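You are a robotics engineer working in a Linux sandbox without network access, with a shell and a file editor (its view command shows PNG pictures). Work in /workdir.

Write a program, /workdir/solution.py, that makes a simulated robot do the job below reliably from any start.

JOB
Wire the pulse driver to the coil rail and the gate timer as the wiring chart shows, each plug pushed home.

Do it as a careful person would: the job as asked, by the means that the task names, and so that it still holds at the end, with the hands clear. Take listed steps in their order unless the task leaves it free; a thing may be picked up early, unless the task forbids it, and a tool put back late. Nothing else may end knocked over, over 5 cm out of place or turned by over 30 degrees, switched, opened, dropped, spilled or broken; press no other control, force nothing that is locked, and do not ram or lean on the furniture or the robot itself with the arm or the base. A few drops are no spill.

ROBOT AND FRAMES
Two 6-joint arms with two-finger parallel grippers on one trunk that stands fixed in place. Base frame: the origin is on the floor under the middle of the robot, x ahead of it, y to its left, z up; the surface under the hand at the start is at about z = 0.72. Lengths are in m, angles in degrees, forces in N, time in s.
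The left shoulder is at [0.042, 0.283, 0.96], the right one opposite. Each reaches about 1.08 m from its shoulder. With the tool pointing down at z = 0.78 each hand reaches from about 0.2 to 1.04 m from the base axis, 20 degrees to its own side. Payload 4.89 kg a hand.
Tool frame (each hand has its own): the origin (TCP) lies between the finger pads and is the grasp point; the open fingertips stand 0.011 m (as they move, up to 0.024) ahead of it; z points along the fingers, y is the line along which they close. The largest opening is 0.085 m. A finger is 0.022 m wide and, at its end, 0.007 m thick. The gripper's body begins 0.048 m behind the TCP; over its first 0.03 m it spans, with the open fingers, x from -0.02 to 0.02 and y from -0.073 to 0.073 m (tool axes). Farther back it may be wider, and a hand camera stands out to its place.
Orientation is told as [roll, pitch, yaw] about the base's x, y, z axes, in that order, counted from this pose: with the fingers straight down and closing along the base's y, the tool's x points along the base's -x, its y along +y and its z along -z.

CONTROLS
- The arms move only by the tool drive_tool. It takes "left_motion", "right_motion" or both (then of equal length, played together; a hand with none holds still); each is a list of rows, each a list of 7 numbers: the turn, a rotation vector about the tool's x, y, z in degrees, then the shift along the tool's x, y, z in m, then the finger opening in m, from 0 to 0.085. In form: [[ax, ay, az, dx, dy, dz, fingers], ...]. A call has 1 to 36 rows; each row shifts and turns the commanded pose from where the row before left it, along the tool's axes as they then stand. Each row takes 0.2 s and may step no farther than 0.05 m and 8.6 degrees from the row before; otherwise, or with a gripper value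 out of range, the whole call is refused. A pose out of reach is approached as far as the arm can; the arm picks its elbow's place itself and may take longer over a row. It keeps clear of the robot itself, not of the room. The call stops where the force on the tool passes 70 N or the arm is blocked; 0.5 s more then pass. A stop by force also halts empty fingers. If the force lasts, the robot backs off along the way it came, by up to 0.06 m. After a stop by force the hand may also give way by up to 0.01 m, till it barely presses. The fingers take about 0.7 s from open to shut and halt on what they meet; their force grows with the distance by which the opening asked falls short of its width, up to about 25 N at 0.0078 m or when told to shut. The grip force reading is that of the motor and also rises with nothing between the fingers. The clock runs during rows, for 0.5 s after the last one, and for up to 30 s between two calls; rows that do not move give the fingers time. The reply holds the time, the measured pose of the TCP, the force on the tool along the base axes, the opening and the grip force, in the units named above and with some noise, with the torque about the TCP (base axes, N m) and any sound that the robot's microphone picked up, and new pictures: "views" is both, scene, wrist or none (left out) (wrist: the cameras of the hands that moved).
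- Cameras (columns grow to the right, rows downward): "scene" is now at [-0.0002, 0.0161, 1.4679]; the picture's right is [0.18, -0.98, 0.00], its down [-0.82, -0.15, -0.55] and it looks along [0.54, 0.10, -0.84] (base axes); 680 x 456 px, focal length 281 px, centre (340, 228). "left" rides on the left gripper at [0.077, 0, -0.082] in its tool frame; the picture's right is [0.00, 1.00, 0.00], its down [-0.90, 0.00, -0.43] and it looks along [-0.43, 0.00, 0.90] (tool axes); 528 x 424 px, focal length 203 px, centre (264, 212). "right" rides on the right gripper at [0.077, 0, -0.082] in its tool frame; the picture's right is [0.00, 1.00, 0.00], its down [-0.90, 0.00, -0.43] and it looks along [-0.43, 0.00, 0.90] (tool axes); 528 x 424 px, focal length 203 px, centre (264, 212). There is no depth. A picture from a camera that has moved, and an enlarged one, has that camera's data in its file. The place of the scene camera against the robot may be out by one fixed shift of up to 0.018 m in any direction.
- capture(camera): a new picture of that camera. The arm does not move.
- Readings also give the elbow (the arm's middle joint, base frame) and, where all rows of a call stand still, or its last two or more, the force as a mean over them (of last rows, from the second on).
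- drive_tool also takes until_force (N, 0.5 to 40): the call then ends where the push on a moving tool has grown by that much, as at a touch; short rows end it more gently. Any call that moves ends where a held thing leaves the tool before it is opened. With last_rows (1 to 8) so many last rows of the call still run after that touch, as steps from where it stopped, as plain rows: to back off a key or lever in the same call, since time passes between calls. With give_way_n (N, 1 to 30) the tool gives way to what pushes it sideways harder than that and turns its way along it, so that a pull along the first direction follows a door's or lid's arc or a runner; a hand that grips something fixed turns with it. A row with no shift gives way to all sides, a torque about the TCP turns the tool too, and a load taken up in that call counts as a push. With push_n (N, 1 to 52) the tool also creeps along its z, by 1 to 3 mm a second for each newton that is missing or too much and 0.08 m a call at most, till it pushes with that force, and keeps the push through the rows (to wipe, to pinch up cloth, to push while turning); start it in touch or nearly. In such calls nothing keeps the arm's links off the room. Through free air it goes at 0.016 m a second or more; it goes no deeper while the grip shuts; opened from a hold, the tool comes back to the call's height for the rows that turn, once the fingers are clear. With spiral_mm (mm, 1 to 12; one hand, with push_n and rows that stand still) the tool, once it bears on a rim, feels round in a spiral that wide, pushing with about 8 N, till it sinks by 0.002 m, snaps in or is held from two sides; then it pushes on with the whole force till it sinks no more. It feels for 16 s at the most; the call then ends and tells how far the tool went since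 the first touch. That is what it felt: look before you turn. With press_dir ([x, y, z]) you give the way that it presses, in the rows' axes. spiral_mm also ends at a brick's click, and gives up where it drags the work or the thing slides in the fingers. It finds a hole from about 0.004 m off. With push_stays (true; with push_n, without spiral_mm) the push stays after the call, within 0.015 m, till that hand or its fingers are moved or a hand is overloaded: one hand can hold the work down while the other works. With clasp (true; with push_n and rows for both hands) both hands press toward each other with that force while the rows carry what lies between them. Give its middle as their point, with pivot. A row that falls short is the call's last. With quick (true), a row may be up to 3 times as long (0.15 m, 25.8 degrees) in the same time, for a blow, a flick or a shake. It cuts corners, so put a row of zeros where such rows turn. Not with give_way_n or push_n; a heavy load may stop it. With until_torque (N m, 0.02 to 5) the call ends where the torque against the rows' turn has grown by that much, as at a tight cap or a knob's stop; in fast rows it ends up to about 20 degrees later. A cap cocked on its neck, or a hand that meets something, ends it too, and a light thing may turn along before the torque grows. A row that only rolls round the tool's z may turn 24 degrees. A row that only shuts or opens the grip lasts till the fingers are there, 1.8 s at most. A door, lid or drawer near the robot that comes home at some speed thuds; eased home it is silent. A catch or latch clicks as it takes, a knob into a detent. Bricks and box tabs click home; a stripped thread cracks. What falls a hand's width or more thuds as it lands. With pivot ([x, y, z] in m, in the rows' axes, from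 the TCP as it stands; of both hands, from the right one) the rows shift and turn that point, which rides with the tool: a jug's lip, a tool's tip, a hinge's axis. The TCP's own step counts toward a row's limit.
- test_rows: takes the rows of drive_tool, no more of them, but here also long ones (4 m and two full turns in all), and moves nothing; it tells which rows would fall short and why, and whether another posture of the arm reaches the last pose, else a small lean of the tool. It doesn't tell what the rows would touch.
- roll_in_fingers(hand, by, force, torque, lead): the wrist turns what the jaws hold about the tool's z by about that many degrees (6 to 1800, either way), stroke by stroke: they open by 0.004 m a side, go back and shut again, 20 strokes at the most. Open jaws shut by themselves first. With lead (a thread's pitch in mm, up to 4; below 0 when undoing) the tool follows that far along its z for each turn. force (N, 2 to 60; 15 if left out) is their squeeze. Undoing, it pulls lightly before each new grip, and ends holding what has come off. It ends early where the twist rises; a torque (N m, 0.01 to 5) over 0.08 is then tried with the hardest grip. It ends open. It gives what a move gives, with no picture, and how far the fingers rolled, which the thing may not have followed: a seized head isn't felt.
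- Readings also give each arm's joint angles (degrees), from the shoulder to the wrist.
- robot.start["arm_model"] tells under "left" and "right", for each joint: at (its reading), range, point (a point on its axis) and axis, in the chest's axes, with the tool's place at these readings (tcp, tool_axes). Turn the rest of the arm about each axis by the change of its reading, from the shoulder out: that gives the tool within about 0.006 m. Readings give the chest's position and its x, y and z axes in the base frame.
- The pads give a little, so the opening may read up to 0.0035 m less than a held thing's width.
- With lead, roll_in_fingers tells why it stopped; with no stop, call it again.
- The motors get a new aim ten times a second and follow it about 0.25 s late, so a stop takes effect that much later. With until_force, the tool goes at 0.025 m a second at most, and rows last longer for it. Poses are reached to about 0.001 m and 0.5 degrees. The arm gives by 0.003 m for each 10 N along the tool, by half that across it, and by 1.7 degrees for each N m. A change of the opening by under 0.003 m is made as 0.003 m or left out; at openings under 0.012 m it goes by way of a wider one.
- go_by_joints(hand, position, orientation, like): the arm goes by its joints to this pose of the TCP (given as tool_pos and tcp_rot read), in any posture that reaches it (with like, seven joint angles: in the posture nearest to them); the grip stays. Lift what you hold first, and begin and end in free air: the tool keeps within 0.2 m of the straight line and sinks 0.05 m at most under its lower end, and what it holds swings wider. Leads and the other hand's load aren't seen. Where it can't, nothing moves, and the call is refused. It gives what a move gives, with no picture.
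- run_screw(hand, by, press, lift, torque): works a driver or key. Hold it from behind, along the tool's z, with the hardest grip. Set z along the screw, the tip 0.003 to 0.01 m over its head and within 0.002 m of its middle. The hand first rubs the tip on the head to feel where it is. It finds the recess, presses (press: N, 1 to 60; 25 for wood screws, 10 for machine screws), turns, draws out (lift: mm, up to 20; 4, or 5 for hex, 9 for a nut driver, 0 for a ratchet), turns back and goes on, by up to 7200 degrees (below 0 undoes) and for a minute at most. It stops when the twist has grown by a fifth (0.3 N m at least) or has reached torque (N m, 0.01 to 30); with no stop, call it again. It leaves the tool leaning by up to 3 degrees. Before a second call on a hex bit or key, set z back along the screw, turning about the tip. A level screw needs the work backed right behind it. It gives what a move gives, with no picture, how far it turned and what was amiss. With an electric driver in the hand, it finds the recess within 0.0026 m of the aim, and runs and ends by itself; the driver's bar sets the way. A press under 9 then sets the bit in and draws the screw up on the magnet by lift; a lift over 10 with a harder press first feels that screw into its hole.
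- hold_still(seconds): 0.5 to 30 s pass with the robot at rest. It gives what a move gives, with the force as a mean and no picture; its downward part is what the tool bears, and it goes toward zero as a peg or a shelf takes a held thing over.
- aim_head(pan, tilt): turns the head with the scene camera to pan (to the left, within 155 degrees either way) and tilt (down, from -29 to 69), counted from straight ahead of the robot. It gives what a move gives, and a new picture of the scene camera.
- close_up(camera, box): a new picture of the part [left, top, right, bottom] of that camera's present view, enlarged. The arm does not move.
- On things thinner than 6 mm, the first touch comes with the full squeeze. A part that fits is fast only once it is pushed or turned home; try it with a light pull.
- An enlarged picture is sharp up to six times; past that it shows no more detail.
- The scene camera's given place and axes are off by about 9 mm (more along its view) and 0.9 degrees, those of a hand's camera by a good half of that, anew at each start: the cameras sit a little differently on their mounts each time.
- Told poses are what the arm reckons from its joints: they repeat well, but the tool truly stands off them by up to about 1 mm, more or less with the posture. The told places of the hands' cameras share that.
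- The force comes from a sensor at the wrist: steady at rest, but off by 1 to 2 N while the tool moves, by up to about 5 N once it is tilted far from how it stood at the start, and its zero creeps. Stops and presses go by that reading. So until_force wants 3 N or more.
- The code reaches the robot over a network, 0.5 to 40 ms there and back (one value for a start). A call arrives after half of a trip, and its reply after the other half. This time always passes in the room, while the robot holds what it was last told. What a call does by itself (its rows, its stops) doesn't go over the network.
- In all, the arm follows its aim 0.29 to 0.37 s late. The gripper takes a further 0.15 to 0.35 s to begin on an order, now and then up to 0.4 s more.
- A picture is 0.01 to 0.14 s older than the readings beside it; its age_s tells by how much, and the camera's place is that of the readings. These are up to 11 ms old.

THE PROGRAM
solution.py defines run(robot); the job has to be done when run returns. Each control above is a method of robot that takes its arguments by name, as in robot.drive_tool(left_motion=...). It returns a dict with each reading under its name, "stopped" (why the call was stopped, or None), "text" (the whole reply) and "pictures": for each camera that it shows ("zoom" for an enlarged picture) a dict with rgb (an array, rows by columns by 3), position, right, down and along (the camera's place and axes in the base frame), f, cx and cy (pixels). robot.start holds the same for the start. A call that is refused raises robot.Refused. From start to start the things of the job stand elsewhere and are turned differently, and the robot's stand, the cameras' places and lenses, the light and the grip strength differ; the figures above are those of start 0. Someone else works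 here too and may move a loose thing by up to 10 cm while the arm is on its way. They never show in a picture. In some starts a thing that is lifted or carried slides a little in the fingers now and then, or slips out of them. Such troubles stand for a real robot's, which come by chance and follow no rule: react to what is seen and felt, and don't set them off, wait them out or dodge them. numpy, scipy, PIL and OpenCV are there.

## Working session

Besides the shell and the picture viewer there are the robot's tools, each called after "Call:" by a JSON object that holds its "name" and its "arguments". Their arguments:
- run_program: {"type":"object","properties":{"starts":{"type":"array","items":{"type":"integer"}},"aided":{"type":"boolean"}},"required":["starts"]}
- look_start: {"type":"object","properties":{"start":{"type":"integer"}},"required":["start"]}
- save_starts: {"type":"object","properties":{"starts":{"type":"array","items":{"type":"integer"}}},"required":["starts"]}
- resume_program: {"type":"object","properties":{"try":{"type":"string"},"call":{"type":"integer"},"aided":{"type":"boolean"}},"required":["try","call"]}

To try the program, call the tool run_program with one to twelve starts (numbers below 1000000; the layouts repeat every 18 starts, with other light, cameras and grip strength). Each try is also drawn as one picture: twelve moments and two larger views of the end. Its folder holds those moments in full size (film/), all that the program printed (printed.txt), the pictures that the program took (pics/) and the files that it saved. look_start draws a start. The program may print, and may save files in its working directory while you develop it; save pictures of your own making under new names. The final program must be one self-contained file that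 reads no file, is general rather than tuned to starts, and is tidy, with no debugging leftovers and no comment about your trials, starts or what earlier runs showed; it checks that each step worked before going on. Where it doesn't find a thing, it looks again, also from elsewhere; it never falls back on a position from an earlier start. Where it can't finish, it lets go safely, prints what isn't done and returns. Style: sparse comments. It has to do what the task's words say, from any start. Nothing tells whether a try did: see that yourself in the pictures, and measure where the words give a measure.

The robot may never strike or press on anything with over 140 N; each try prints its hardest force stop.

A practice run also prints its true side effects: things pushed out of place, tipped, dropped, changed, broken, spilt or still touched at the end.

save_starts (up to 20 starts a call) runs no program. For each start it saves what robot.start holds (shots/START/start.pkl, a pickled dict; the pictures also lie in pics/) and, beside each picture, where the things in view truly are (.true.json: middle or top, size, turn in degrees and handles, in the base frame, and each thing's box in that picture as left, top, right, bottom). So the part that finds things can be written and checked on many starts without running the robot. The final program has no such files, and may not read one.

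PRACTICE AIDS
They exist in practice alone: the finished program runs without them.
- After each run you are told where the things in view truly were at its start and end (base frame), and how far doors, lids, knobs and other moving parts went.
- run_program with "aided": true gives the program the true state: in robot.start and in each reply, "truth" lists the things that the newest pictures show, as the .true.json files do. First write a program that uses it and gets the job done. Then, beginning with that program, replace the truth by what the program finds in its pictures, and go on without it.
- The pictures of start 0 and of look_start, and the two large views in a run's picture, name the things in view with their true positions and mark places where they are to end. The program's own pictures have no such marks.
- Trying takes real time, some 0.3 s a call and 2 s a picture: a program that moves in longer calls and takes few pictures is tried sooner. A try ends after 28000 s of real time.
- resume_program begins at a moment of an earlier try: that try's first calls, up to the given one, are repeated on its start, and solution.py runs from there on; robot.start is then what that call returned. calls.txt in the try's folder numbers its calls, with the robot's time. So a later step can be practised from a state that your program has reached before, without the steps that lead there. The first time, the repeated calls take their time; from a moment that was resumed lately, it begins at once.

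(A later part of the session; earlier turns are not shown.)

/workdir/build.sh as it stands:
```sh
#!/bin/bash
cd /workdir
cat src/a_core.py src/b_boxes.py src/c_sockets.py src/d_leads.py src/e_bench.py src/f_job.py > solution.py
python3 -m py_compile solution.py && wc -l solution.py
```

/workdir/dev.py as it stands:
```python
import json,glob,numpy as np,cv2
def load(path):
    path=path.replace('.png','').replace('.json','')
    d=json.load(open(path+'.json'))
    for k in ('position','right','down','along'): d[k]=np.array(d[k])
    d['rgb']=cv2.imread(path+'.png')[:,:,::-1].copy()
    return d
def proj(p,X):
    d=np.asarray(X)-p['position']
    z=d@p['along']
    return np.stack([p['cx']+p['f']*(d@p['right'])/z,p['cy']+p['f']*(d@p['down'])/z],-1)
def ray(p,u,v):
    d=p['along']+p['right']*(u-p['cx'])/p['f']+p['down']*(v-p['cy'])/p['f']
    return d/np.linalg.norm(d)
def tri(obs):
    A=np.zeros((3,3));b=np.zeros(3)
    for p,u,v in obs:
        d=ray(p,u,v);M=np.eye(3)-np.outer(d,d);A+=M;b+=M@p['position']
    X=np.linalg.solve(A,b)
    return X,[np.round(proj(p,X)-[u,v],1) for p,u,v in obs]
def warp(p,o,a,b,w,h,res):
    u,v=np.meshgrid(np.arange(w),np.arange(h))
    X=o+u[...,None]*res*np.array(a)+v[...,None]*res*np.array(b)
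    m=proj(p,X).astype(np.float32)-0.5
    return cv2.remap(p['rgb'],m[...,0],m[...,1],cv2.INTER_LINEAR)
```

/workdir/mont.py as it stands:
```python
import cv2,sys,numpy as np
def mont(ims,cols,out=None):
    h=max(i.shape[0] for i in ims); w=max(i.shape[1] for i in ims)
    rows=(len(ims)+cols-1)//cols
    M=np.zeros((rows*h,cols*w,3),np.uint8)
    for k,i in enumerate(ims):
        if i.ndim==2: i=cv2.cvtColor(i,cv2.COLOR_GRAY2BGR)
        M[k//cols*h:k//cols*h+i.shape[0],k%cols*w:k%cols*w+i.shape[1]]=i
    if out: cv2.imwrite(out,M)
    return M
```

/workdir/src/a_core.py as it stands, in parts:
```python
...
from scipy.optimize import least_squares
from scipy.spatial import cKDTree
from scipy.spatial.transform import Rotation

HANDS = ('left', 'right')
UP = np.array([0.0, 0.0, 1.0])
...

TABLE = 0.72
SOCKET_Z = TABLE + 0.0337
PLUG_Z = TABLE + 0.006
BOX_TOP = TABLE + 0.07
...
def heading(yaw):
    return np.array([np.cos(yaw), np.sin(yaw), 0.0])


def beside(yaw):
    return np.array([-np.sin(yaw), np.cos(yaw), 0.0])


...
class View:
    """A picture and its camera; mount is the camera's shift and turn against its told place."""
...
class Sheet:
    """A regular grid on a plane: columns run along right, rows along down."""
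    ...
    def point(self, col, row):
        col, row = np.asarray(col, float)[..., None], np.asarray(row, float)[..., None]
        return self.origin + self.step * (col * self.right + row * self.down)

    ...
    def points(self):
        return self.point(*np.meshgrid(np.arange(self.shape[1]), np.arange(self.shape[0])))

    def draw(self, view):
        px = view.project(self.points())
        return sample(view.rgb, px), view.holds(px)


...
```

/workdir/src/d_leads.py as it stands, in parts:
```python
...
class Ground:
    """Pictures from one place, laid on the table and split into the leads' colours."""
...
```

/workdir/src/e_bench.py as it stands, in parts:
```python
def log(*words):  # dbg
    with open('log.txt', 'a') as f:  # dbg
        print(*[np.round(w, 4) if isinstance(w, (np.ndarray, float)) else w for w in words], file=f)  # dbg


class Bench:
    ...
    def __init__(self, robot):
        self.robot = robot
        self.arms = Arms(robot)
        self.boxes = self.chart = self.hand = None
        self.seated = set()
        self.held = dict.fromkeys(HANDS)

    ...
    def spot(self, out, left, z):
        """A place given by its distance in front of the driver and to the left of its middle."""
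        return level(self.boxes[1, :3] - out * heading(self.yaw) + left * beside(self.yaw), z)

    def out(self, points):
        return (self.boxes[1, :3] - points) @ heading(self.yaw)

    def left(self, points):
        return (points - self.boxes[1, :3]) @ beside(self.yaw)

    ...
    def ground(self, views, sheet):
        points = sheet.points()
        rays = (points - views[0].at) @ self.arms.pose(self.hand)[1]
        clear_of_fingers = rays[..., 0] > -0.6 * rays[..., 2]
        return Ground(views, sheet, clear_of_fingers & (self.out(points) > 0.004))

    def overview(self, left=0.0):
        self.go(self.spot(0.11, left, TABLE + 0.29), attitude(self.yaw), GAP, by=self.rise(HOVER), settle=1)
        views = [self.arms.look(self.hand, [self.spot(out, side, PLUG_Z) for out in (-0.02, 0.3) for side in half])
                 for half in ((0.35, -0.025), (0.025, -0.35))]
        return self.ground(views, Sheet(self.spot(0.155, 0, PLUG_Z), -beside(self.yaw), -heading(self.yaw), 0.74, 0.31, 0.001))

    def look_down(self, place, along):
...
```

```bash
cd /workdir; cat t_plan.py; cat lg.py; cat ov.py; cat pic.py; cat src/b_boxes.py src/c_sockets.py; ls runs; nproc
```

```text
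# offline: ends + order on the overviews of a run:  t_plan.py run:i,j
import sys,glob,re,json,time,types
from dev import load
from mont import mont
src=''.join(open(f'src/{n}.py').read() for n in ('a_core','b_boxes','c_sockets','d_leads','e_bench','f_job'))
exec(src)
def log(*w): print(*w)
CH=['red','yellow','blue','red','yellow','blue','green','orange','black','green','orange','black']
BGR=dict(red=(0,0,255),orange=(0,140,255),yellow=(0,230,230),green=(0,200,0),blue=(255,80,0),black=(0,0,0))
def paint(g):
    im=np.full(g.sheet.shape+(3,),255.0)
    for c in COLOURS: im=im*(1-g.shares[c][...,None])+g.shares[c][...,None]*np.array(BGR[c])
    im[~g.seen]=200
    return im.astype(np.uint8)
def jobs(run,idx):
    d='runs/'+run
    t=open(d+'/log.txt').read()
    b=np.array([float(x) for x in re.search(r'boxes \[(.*?)\]',t,re.S).group(1).split()]).reshape(3,4)
    fs=[f for f in sorted(glob.glob(d+'/pics/*zoom.json')) if 1.07<json.load(open(f))['position'][2]<1.11 and json.load(open(f))['along'][2]<-0.85]
    states=[];seated=set();last=None
    for l in t.split('\n'):
        if ' order ' in l: states.append(set(seated))
        m=re.search(r' ready (\w+ \d)',l)
        if m: last=NAMES.index(m[1])
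        if 'snap' in l and last is not None: seated.add(last)
    for i in idx:
        if 2*i+1>=len(fs) or i>=len(states): continue
        j=Job.__new__(Job); j.boxes=b;j.chart=CH;j.seated=states[i];j.setbacks=dict.fromkeys(COLOURS,0);j.hand='left'
        j.note=lambda *w:print(*w)
        sh=Sheet(j.spot(0.155,0,PLUG_Z),-beside(j.yaw),-heading(j.yaw),0.74,0.31,0.001)
        j.scene=Ground([View(load(f[:-5])) for f in fs[2*i:2*i+2]],sh,j.out(sh.points())>0.004)
        yield j
if __name__=='__main__':
  ims=[]
  for a in sys.argv[1:]:
    p=a.split(':')
    for j in jobs(p[0],[int(x) for x in p[1].split(',')]):
        g=j.scene;im=paint(g);sh=g.sheet
        ends={c:j.ends(g,c) for c in COLOURS if not j.seated.issuperset(j.pair(c))}
        ends={c:e for c,e in ends.items() if e}
        print({(a[:3],b[:3]):float(x) for a in ends for b in COLOURS if a!=b and (x:=g.crossings(ends[a][0],b))})
        j.next_lead(ends)
        for c,e in ends.items():
            for k,pl in enumerate(e):
                a=sh.cell(pl.place);b=sh.cell(pl.place+0.03*heading(pl.yaw))
                cv2.line(im,tuple(int(x) for x in a),tuple(int(x) for x in b),(255,0,255),1)
                if k==0: cv2.polylines(im,[sh.cell(pl.course).round().astype(np.int32)],False,(255,0,255),1)
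                cv2.putText(im,'%s%d'%(c[0],pl.score*100),(int(a[0])-15,int(a[1])-32-10*k),0,0.4,(128,0,128),1)
        ims.append(im)
  mont(ims,3,'v/a.png')
import sys,glob,re
pat=sys.argv[2] if len(sys.argv)>2 else 'order|take|press|TROUBLE|spiral|regrip|laid|gaps'
for d in sorted(glob.glob('runs/'+sys.argv[1]),key=lambda d:(d.split('_')[0],int(d.split('start')[-1]))):
    print('\n==',d[5:],end='')
    for l in open(d+'/log.txt'):
        if re.search(pat,l):
            l=l.strip(); a=l.split('|')
            t=re.sub(r'\s+',' ',a[0]).replace('np.float64','').replace('False','F').replace('True','T')
            t=re.sub(r'(\.\d{3})\d+',r'\1',t)
            t=re.sub(r'\(stopped in row (\d+).*?: (.{25}).*',r'(row \1 \2)',t)
            new=re.search('order|TROUBLE|gaps|take',t)
            if 'press' in t:
                v=[float(x) for x in re.search(r'\[(.*)\]',t)[1].split()]
                t='p%s(%.0f,%.0f)'%(t.split()[2],v[0],v[2])
            elif not new and len(a)>1: t=t.split(' ',1)[1]
            if len(a)>1:
                m=re.match(r' (\w) (\[.*?\]) (\[.*?\]) (\[.*?\]) (\S+) (\S+) (.*)',a[1])
                t+=(' '+m[1] if re.search('take|TROUBLE',l) or t[0]=='p' else '')+(' F'+m[4]+' w'+m[5] if re.search('TROUBLE|shut',l) else '')+(' SNAP' if 'snap' in l else '')+(' THUD' if 'thud' in l else '')
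            print(('\n' if new else ' ; ')+t[:150],end='')
print()
import sys,glob,re,json
from dev import load
from mont import mont
exec(open('src/a_core.py').read())
def overviews(d,step=0.0015):
    t=open(d+'/log.txt').read()
    b=np.array([float(x) for x in re.search(r'boxes \[(.*?)\]',t,re.S).group(1).split()]).reshape(3,4)
    fs=[f for f in sorted(glob.glob(d+'/pics/*zoom.json')) if 1.07<json.load(open(f))['position'][2]<1.11 and json.load(open(f))['along'][2]<-0.85]
    sh=Sheet(np.array([b[1,0]-0.14,b[1,1],0.726]),-beside(0),-heading(0),0.72,0.32,step)
    ims=[]
    for f,g in zip(fs[::2],fs[1::2]):
        a,sa=sh.draw(View(load(f[:-5])));c,sc=sh.draw(View(load(g[:-5])))
        half=np.zeros(sh.shape,bool);half[:,:sh.shape[1]//2]=True
        im=np.where(half[...,None],a,c)[:,:,::-1].astype(np.uint8).copy()
        cv2.putText(im,d.split('start')[-1]+':'+f.split('/')[-1][:3],(3,im.shape[0]-5),0,0.5,(255,255,255),1)
        ims.append(im)
    return ims
if __name__=='__main__':
    ims=[]
    for a in sys.argv[1:]:
        p=a.split(':'); o=overviews('runs/'+p[0])
        if len(p)>1: o=o[int(p[1] or 0):int(p[2]) if p[2] else None]
        ims+=o
    mont(ims,4,'v/a.png')
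import sys,glob,re,cv2,json
from mont import mont
# pic.py run t0 t1 [cols] [scale]: pictures taken between two robot times
def between(run,t0,t1):
    d='runs/'+run
    calls=[l.split() for l in open(d+'/calls.txt') if l[0].isdigit()]
    fs=sorted(glob.glob(d+'/pics/*.png'))
    fs=sorted([f for f in fs if not f.split('/')[-1].startswith('000')],key=lambda f:int(f.split('/')[-1].split('_')[0]))
    cs=[c for c in calls if c[3] in('close_up','capture')]
    out=[(f,c[0],c[1]) for f,c in zip(fs,cs) if t0<=float(c[1])<=t1]
    return out
if __name__=='__main__':
    ims=[]
    for a in sys.argv[3:]:
        r,t0,t1=a.split(':')
        for f,n,t in between(r,float(t0),float(t1)):
            im=cv2.imread(f); im=cv2.resize(im,(int(float(sys.argv[2])),int(float(sys.argv[2])*im.shape[0]/im.shape[1])),interpolation=cv2.INTER_AREA)
            cv2.putText(im,'%s #%s %ss'%(r.split('start')[-1],n,t),(3,14),0,0.5,(0,255,255),1); ims.append(im)
    mont(ims,int(sys.argv[1]),'v/a.png'); print(len(ims))

def blobs(mask, sheet, least):
    count, _, stats, middles = cv2.connectedComponentsWithStats(mask.astype(np.uint8))
    found = [(stats[i, 4] * sheet.step ** 2, sheet.point(*middles[i])) for i in range(1, count)]
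    return sorted((b for b in found if b[0] > least), key=lambda b: -b[0])


def rough_boxes(view):
    """The three boxes (x, y, z, yaw of each front) from the purple timer and the blue driver, or None."""
    sheet = Sheet(np.array([0.65, 0.0, BOX_TOP]), -beside(0), -heading(0), 1.6, 0.9, 0.003)
    rgb, seen = sheet.draw(view)
    _, chroma, value = hue_and_chroma(rgb)
    plain = seen & (chroma < 0.25) & (value > 70) & (value < 235)
    if plain.sum() < 200:
        return None
    hue, chroma, value = hue_and_chroma(balanced(blur(rgb, 1), np.median(rgb[plain], axis=0)))

    def areas(middle, least):
        mask = (seen & (hue_gap(hue, middle) < 28) & (chroma > 0.2) & (value > 25)).astype(np.uint8)
        mask = cv2.morphologyEx(mask, cv2.MORPH_OPEN, np.ones((3, 3)))
        return blobs(cv2.morphologyEx(mask, cv2.MORPH_CLOSE, np.ones((13, 13))), sheet, least)

    for size, timer in areas(290, 0.004):
        for _, driver in areas(212, 0.004):
            row = driver - timer
            if size < 0.03 and 0.12 < np.linalg.norm(row) < 0.3 and row[1] > abs(row[0]):
                yaw = np.arctan2(-row[0], row[1])
                front = timer - 0.04 * heading(yaw)
                return np.array([[*(front + side * beside(yaw))[:2], SOCKET_Z, yaw] for side in (0.438, 0.216, 0)])
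    return None


def socket_places(boxes):
    own = boxes[SOCKET_BOX]
    return own[:, :3] + SOCKET_SIDE[:, None] * np.stack([beside(yaw) for yaw in own[:, 3]])


def hexagon(across, per_side):
    """Points on a nut's outline (column, row) and their outward normals."""
    angles = np.repeat(np.arange(6) * np.pi / 3, per_side)
    normals = np.stack([np.cos(angles), np.sin(angles)], -1)
    along = np.tile(np.linspace(-0.2, 0.2, per_side), 6)[:, None] * across
    return normals * across / 2 + along * normals[:, ::-1] * [-1, 1], normals


def nut_scores(rgb, step):
    """How much each cell of a front panel looks like a dark hole in a nut."""
    image = np.log(blur(rgb, 0.0005 / step) + 12)
    rows, cols = np.indices(image.shape[:2])
    cells = np.stack([cols, rows], -1) + 0.5
    angles = np.arange(12) * np.pi / 6
    ring = np.stack([np.cos(angles), np.sin(angles)], -1) / step
    nut = np.stack([sample(image, cells + 0.0053 * d) for d in ring])
    panel = np.stack([sample(image, cells + 0.0096 * d) for d in ring])
    contrast = np.sort(np.linalg.norm(nut - panel, axis=-1), axis=0)[2]
    uneven = np.median(np.linalg.norm(panel - np.median(panel, axis=0), axis=-1), axis=0)
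    hole = np.sort(nut.mean(-1), axis=0)[2] - image.mean(-1)
    return np.minimum(contrast - 2 * uneven, 1.5 * hole)


def nut_middle(view, place, yaw):
    """The pixel of a socket's middle, from the outline of its nut, or None."""
    sheet = Sheet(place, -beside(yaw), -UP, 0.024, 0.024, 0.0002)
    rgb, seen = sheet.draw(view)
    if not seen[15:-15, 15:-15].all():
        return None
    image = blur(rgb, 1.0)
    panel = np.median(np.concatenate([image[:, :12], image[:, -12:]], 1).reshape(-1, 3), axis=0)
    outline, normals = hexagon(NUT_ACROSS / sheet.step, 7)
    middle, grow = np.array(sheet.shape[::-1]) / 2, 0.0
    for reach in (9, 6, 6):
        steps = np.arange(-reach, reach + 1)
        cuts = sample(image, (middle + outline + grow * normals)[:, None] + steps[:, None] * normals[:, None])
        fall = -np.diff(np.linalg.norm(cuts - panel, axis=-1), axis=1)
        weight = np.maximum(fall - 0.4 * fall.max(1, keepdims=True), 0) + 1e-9
        edge = weight @ (steps[1:] - 0.5) / weight.sum(1)
        design = np.column_stack([normals, np.ones(len(normals))])
        fit = least_squares(lambda p: design @ p - edge, np.zeros(3), loss='cauchy', f_scale=0.5)
        middle, grow = middle + fit.x[:2], grow + fit.x[2]
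    if np.mean(np.abs(fit.fun) < 1.3) < 0.7 or abs(grow) > 5:
        return None
    return view.project(sheet.point(*(middle - 0.5)))


def sight_group(view, boxes, group, reach):
    """The pixels of a group of three sockets that lies within reach of where it is expected."""
    places = socket_places(boxes)[3 * group:3 * group + 3]
    yaw = boxes[SOCKET_BOX[3 * group], 3]
    sheet = Sheet(places[1], -beside(yaw), -UP, 0.1 + 2 * reach, 0.03 + 2 * reach, 0.0006)
    rgb, seen = sheet.draw(view)
    score = nut_scores(rgb, sheet.step) * ndimage.binary_erosion(seen, iterations=8)
    peaks = np.argwhere((score == ndimage.maximum_filter(score, 15)) & (score > 0.04))
    peaks = sorted(peaks, key=lambda p: -score[tuple(p)])[:10]
    found = [(score[r, c], sheet.point(c, r)) for r, c in peaks]
    if reach < 0.01:
        chosen = [next((p for _, p in found if np.linalg.norm(p - place) < reach), None) for place in places]
    else:
        chosen, best = [], 0
        for trio in itertools.combinations(sorted(found, key=lambda f: -f[1] @ beside(yaw)), 3):
            a, b, c = (p for _, p in trio)
            even = np.linalg.norm(a + c - 2 * b) < 0.004 and abs(a[2] - c[2]) < 0.012
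            strength = sum(s for s, _ in trio) * (1 - np.linalg.norm(b - places[1]) / (3 * reach))
            if even and 0.06 < np.linalg.norm(a - c) < 0.086 and strength > best:
                chosen, best = [a, b, c], strength
    sights = {3 * group + k: nut_middle(view, p, yaw) for k, p in enumerate(chosen) if p is not None}
    return {k: px for k, px in sights.items() if px is not None}


def adjust(boxes, sightings):
    """Fits the boxes and both cameras' mounts to the sightings (hand, view, {socket: pixel})."""
    def unpack(p):
        return p[:12].reshape(3, 4), dict(zip(HANDS, p[12:24].reshape(2, 6))), p[24:].reshape(-1, 6)

    def misfit(p):
        now, mounts, wobble = unpack(p)
        places = socket_places(now)
        out = []
        for (hand, view, sights), extra in zip(sightings, wobble):
            view.set_mount(mounts[hand] + extra)
            seen = np.array(list(sights.values()))
            out.append(((view.project(places[list(sights)]) - seen) / view.f / 0.0005).ravel())
        moved = now - boxes
        out += [(moved / [0.05, 0.05, 1, 0.2]).ravel(), (np.diff(moved, axis=0) / [0.02, 0.02, 1, 0.02]).ravel()]
        out += [(now[:, 2] - SOCKET_Z) / 0.0005]
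        out += [m / [0.0035, 0.0035, 0.007, 0.007, 0.007, 0.007] for m in mounts.values()]
        return np.concatenate(out + [(wobble / np.repeat([0.0002, 0.0005], 3)).ravel()])

    start = np.concatenate([boxes.ravel(), np.zeros(12 + 6 * len(sightings))])
    fit = least_squares(misfit, start, x_scale=0.001, loss='soft_l1', f_scale=3.0, max_nfev=40)
    count = 2 * sum(len(s[2]) for s in sightings)
    now, mounts, _ = unpack(fit.x)
    for hand, view, _ in sightings:
        view.set_mount(mounts[hand])
    return now, mounts, np.sqrt(np.mean(fit.fun[:count] ** 2))

002_start0
003_start0
004_start0
005_start0
006_start0
006_start1
006_start11
006_start14
006_start16
006_start17
006_start2
006_start3
006_start4
006_start5
006_start7
006_start9
007_start0
007_start1
007_start2
007_start3
008_start0
008_start1
008_start2
008_start3
009_start0
009_start5
010_start0
010_start1
010_start2
010_start3
2
```

View /workdir/start0/pics/000_scene.png

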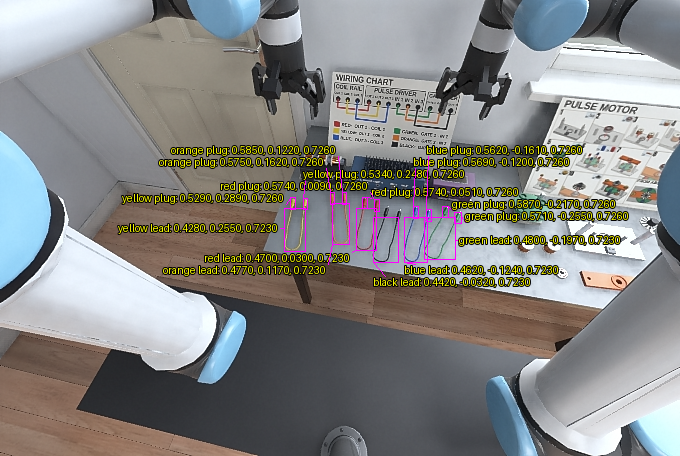

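```bash
cd /workdir; python3 ov.py 010_start0:0:1 010_start1:0:1 010_start2:0:1 010_start3:0:1 010_start3:13:14 006_start4:0:1 006_start5:0:1 006_start7:0:1 006_start9:0:1 006_start11:0:1 006_start14:0:1 006_start16:0:1; python3 - <<'E'
import json,glob
for s in range(18):
    f=glob.glob(f'/workdir/shots/{s}/pics/*scene.true.json')[0]
    t=json.load(open(f))
    th=t if isinstance(t,list) else t.get('things',t)
    if s==0: print([ (x['name']) for x in th])
    print(s,[(x['name'],x.get('middle') or x.get('top'),x.get('size'),x.get('turn')) for x in th if 'driver' in x['name'] or 'table' in x['name'] or 'bench' in x['name']])
E
```

```text
['red lead', 'red plug', 'red plug', 'yellow lead', 'yellow plug', 'yellow plug', 'blue lead', 'blue plug', 'blue plug', 'green lead', 'green plug', 'green plug', 'orange lead', 'orange plug', 'orange plug', 'black lead']
0 []
1 []
2 []
3 []
4 []
5 []
6 []
7 []
8 []
9 []
10 []
11 []
12 []
13 []
14 []
15 []
16 []
17 []Traceback (most recent call last):
  File "/workdir/ov.py", line 21, in <module>
    p=a.split(':'); o=overviews('runs/'+p[0])
                      ~~~~~~~~~^^^^^^^^^^^^^^
  File "/workdir/ov.py", line 6, in overviews
    t=open(d+'/log.txt').read()
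      ~~~~^^^^^^^^^^^^^^
FileNotFoundError: [Errno 2] No such file or directory: 'runs/006_start4/log.txt'
```

View /workdir/v/a.png

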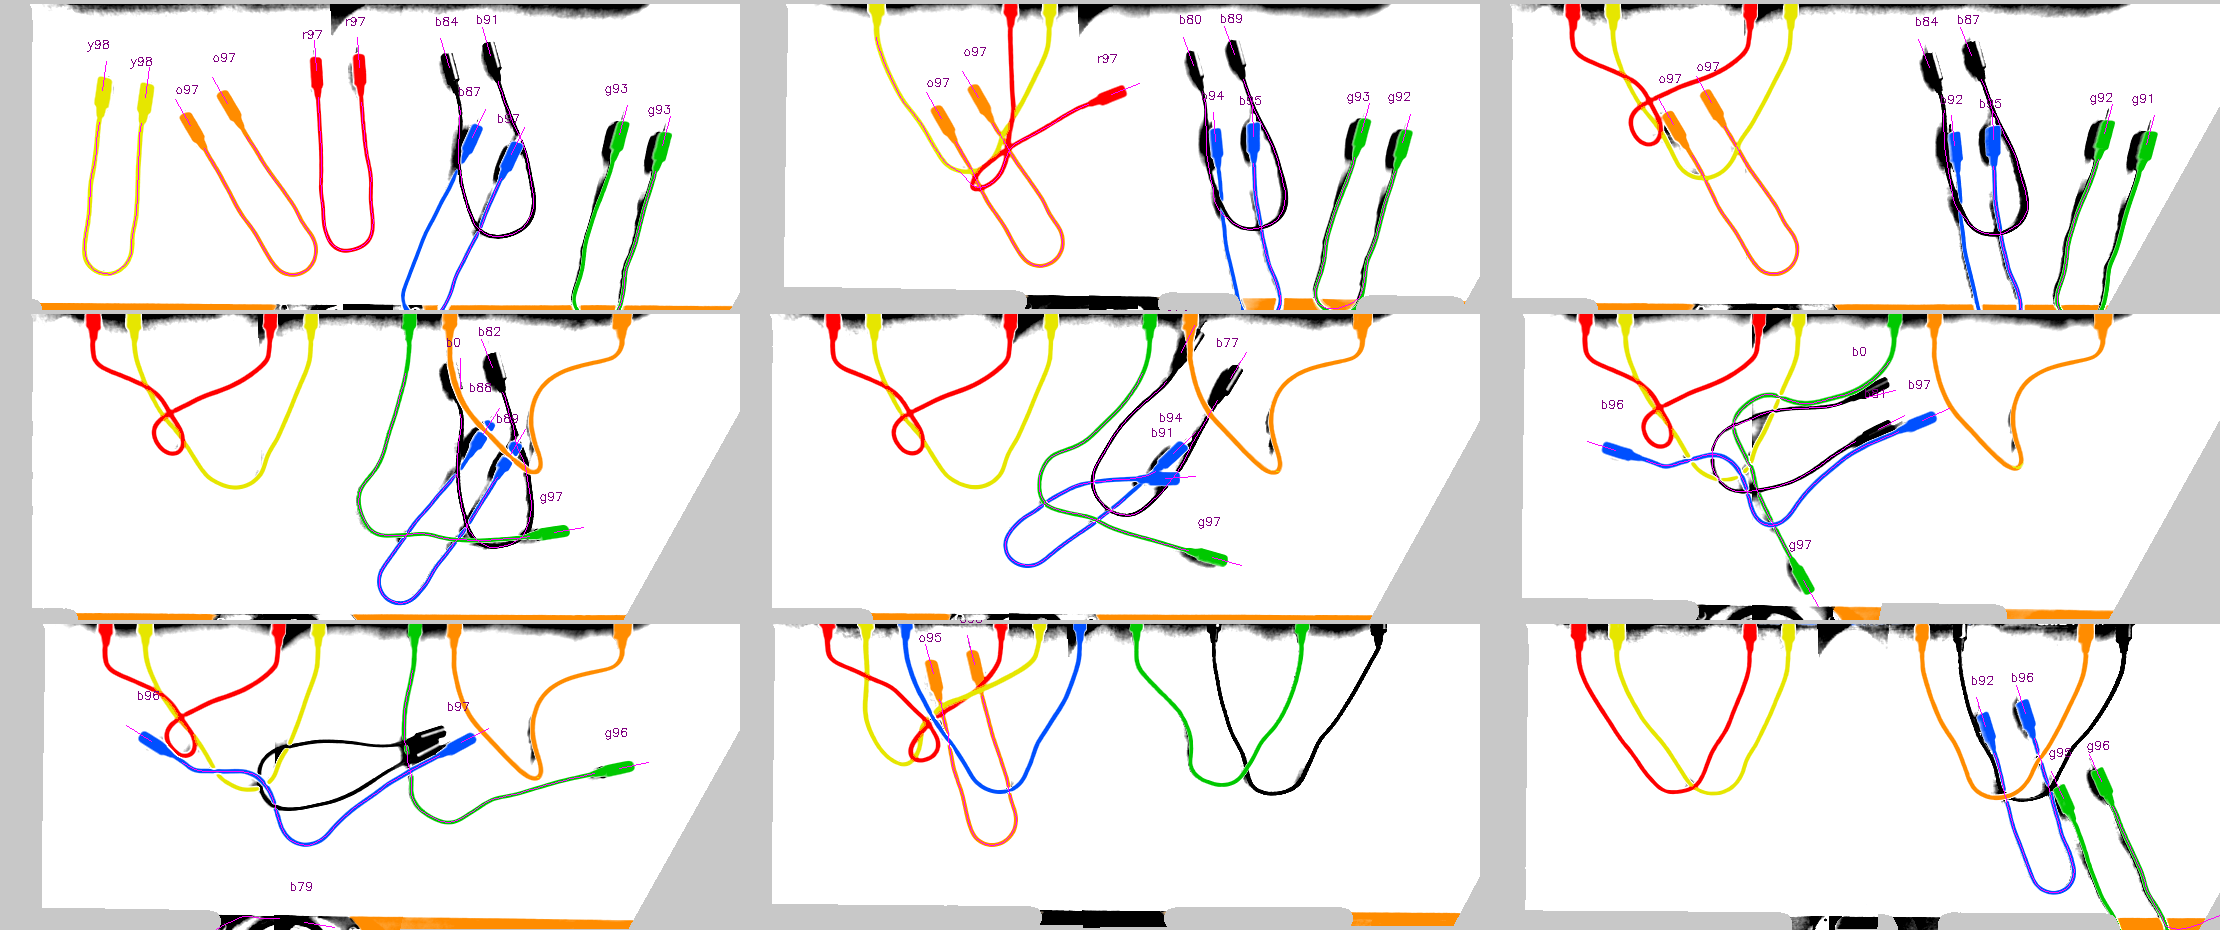

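```bash
cd /workdir; python3 - <<'E'
import re
p='src/e_bench.py'; s=open(p).read()
s=s.replace("""        return Ground(views, sheet, clear_of_fingers & (self.out(points) > 0.004))""",
"""        on_table = (self.out(points) > 0.004) & (self.out(points) < TABLE_FRONT)
        return Ground(views, sheet, clear_of_fingers & on_table)""")
open(p,'w').write(s)
p='src/a_core.py'; s=open(p).read()
s=s.replace("TABLE = 0.72\n","TABLE = 0.72\nTABLE_FRONT = 0.286\n")
open(p,'w').write(s)
p='t_plan.py'; s=open(p).read()
s=s.replace("j.out(sh.points())>0.004","(j.out(sh.points())>0.004)&(j.out(sh.points())<TABLE_FRONT)")
open(p,'w').write(s)
E
./build.sh; python3 t_plan.py 010_start3:0,2,13 010_start0:0 010_start1:0 010_start2:0
```

```text
1329 solution.py
{('blu', 'bla'): 1.0}
order yellow red green black blue orange 3.622930241505314
{('red', 'yel'): 55.5, ('ora', 'red'): 5.0, ('ora', 'yel'): 3.0, ('blu', 'bla'): 1.5, ('bla', 'blu'): 0.5}
order red orange blue green black 5.156054352184662
{('gre', 'blu'): 1.5, ('gre', 'bla'): 5.0, ('blu', 'bla'): 1.0, ('bla', 'blu'): 2.0}
order blue black green 8.803208808177759
{}
order red yellow blue black green orange 2.7545308875354677
{('yel', 'ora'): 5.0}
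order black orange yellow red blue green 2.085909260226865
{('gre', 'ora'): 12.0}
order yellow black orange red blue green 1.6546553716112773
```

View /workdir/v/a.png

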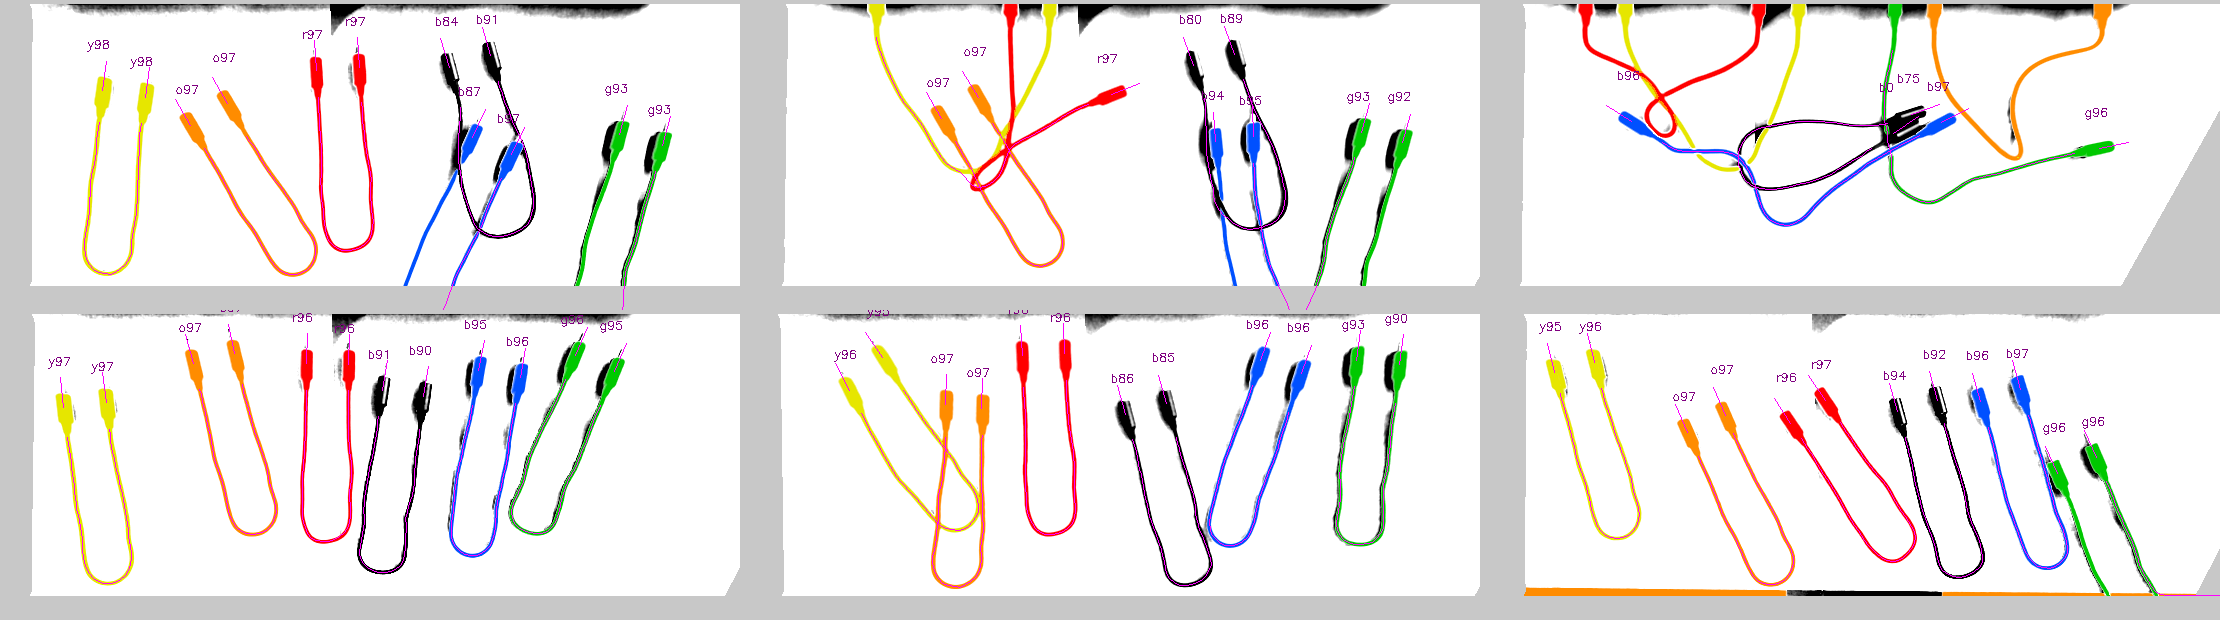

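```bash
cd /workdir; python3 - <<'E'
p='src/a_core.py'; s=open(p).read()
s=s.replace("TABLE_FRONT = 0.286\n","")
open(p,'w').write(s)
p='src/e_bench.py'; s=open(p).read()
s=s.replace("""        on_table = (self.out(points) > 0.004) & (self.out(points) < TABLE_FRONT)
        return Ground(views, sheet, clear_of_fingers & on_table)
""","""        return Ground(views, sheet, clear_of_fingers & self.on_table(points))

    def on_table(self, points):
        return (self.out(points) > 0.004) & (self.out(points) < np.polyval(self.front, self.left(points)) - 0.003)

    def table_front(self, views):
        \"\"\"The table's front edge as a line: its distance from the driver against the way to the left.\"\"\"
        sheet = Sheet(self.spot(0.28, 0, PLUG_Z), -beside(self.yaw), -heading(self.yaw), 0.56, 0.12, 0.001)
        edge = []
        for view in views:
            rgb, seen = sheet.draw(view)
            table = ndimage.median_filter(np.median(rgb[:30], axis=0), (61, 1))
            plain = seen & (np.abs(np.log((rgb + 2) / (table + 2))).max(-1) < 0.25)
            columns = np.flatnonzero(seen[:80].all(0))
            edge.append(sheet.point(columns, np.cumsum(plain - 0.5, axis=0).argmax(0)[columns]))
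        edge = np.concatenate(edge)[::4]
        return siegelslopes(self.out(edge), self.left(edge))[:2]
""")
s=s.replace("""                 for half in ((0.35, -0.025), (0.025, -0.35))]
""","""                 for half in ((0.35, -0.025), (0.025, -0.35))]
        self.front = self.table_front(views)
""")
s=s.replace("self.boxes = self.chart = self.hand = None","self.boxes = self.chart = self.front = self.hand = None")
open(p,'w').write(s)
p='src/a_core.py'; s=open(p).read()
s=s.replace("from scipy.spatial import cKDTree\nfrom scipy.spatial.transform import Rotation\n","from scipy.spatial.transform import Rotation\nfrom scipy.stats import siegelslopes\n")
open(p,'w').write(s)
p='t_plan.py'; s=open(p).read()
s=s.replace("""        j.scene=Ground([View(load(f[:-5])) for f in fs[2*i:2*i+2]],sh,(j.out(sh.points())>0.004)&(j.out(sh.points())<TABLE_FRONT))""",
"""        vs=[View(load(f[:-5])) for f in fs[2*i:2*i+2]]
        j.front=j.table_front(vs); print('front',np.round(j.front,4))
        j.scene=Ground(vs,sh,j.on_table(sh.points()))""")
open(p,'w').write(s)
E
grep -n cKDTree src/[a-f]*; ./build.sh; python3 t_plan.py 010_start3:0,2,13 010_start0:0 010_start1:0 010_start2:0,3 009_start5:0 008_start2:0
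```

```text
1344 solution.py
front [0.     0.3035]
{('blu', 'bla'): 1.0}
order yellow red green black blue orange 3.622930241505314
front [-0.014   0.2951]
{('red', 'yel'): 55.5, ('ora', 'red'): 5.0, ('ora', 'yel'): 3.0, ('blu', 'bla'): 1.5, ('bla', 'blu'): 0.5}
order red orange blue green black 5.156054352184662
front [-0.0129  0.2958]
{('gre', 'blu'): 1.5, ('gre', 'bla'): 5.0, ('blu', 'bla'): 1.0, ('bla', 'blu'): 2.0}
order blue black green 8.804104255508308
front [-0.0051  0.2896]
{}
order red yellow blue black green orange 2.7545308875354677
front [0.0102 0.291 ]
{('yel', 'ora'): 5.0}
order black orange yellow red blue green 2.085909260226865
front [nan nan]
{}
order 0.0<string>:830: SmallSampleWarning: One or more sample arguments is too small; all returned values will be NaN. See documentation for sample size requirements.
Traceback (most recent call last):
  File "/workdir/t_plan.py", line 44, in <module>
    j.next_lead(ends)
    ~~~~~~~~~~~^^^^^^
  File "<string>", line 972, in next_lead
IndexError: tuple index out of range
```

View /workdir/v/a.png

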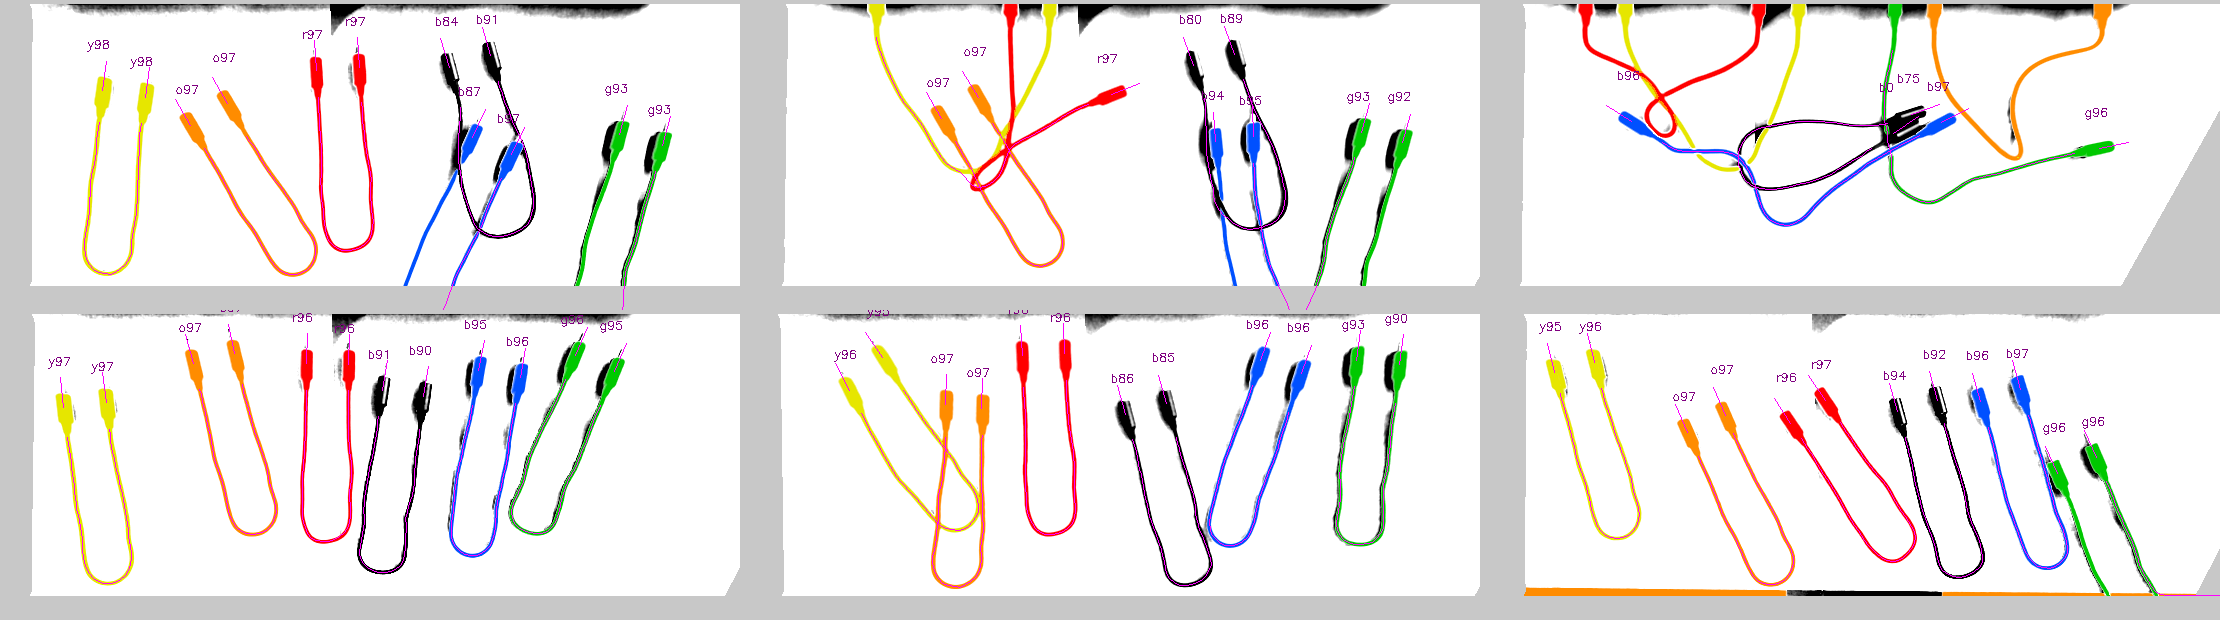

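```bash
cd /workdir; sed -i 's/seen\[:80\].all(0)/seen[:40].all(0)/' src/e_bench.py; ./build.sh; python3 t_plan.py 010_start3:0,2,13 010_start0:0 010_start1:0 010_start2:0,3 009_start5:0 008_start2:0
```

```text
1344 solution.py
front [0.     0.3035]
{('blu', 'bla'): 1.0}
order yellow red green black blue orange 3.622930241505314
front [-0.014   0.2951]
{('red', 'yel'): 55.5, ('ora', 'red'): 5.0, ('ora', 'yel'): 3.0, ('blu', 'bla'): 1.5, ('bla', 'blu'): 0.5}
order red orange blue green black 5.156054352184662
front [-0.0128  0.2958]
{('gre', 'blu'): 1.5, ('gre', 'bla'): 5.0, ('blu', 'bla'): 1.0, ('bla', 'blu'): 2.0}
order blue black green 8.804103635713135
front [-0.005   0.2896]
{}
order red yellow blue black green orange 2.7545308875354677
front [0.01  0.291]
{('yel', 'ora'): 5.0}
order black orange yellow red blue green 2.085909260226865
front [-0.0091  0.28  ]
{}
order yellow black orange red blue green 1.6546553716112773
front [-0.      0.2955]
{('blu', 'ora'): 3.0, ('blu', 'bla'): 2.5}
order red blue green 0.740951091355879
```

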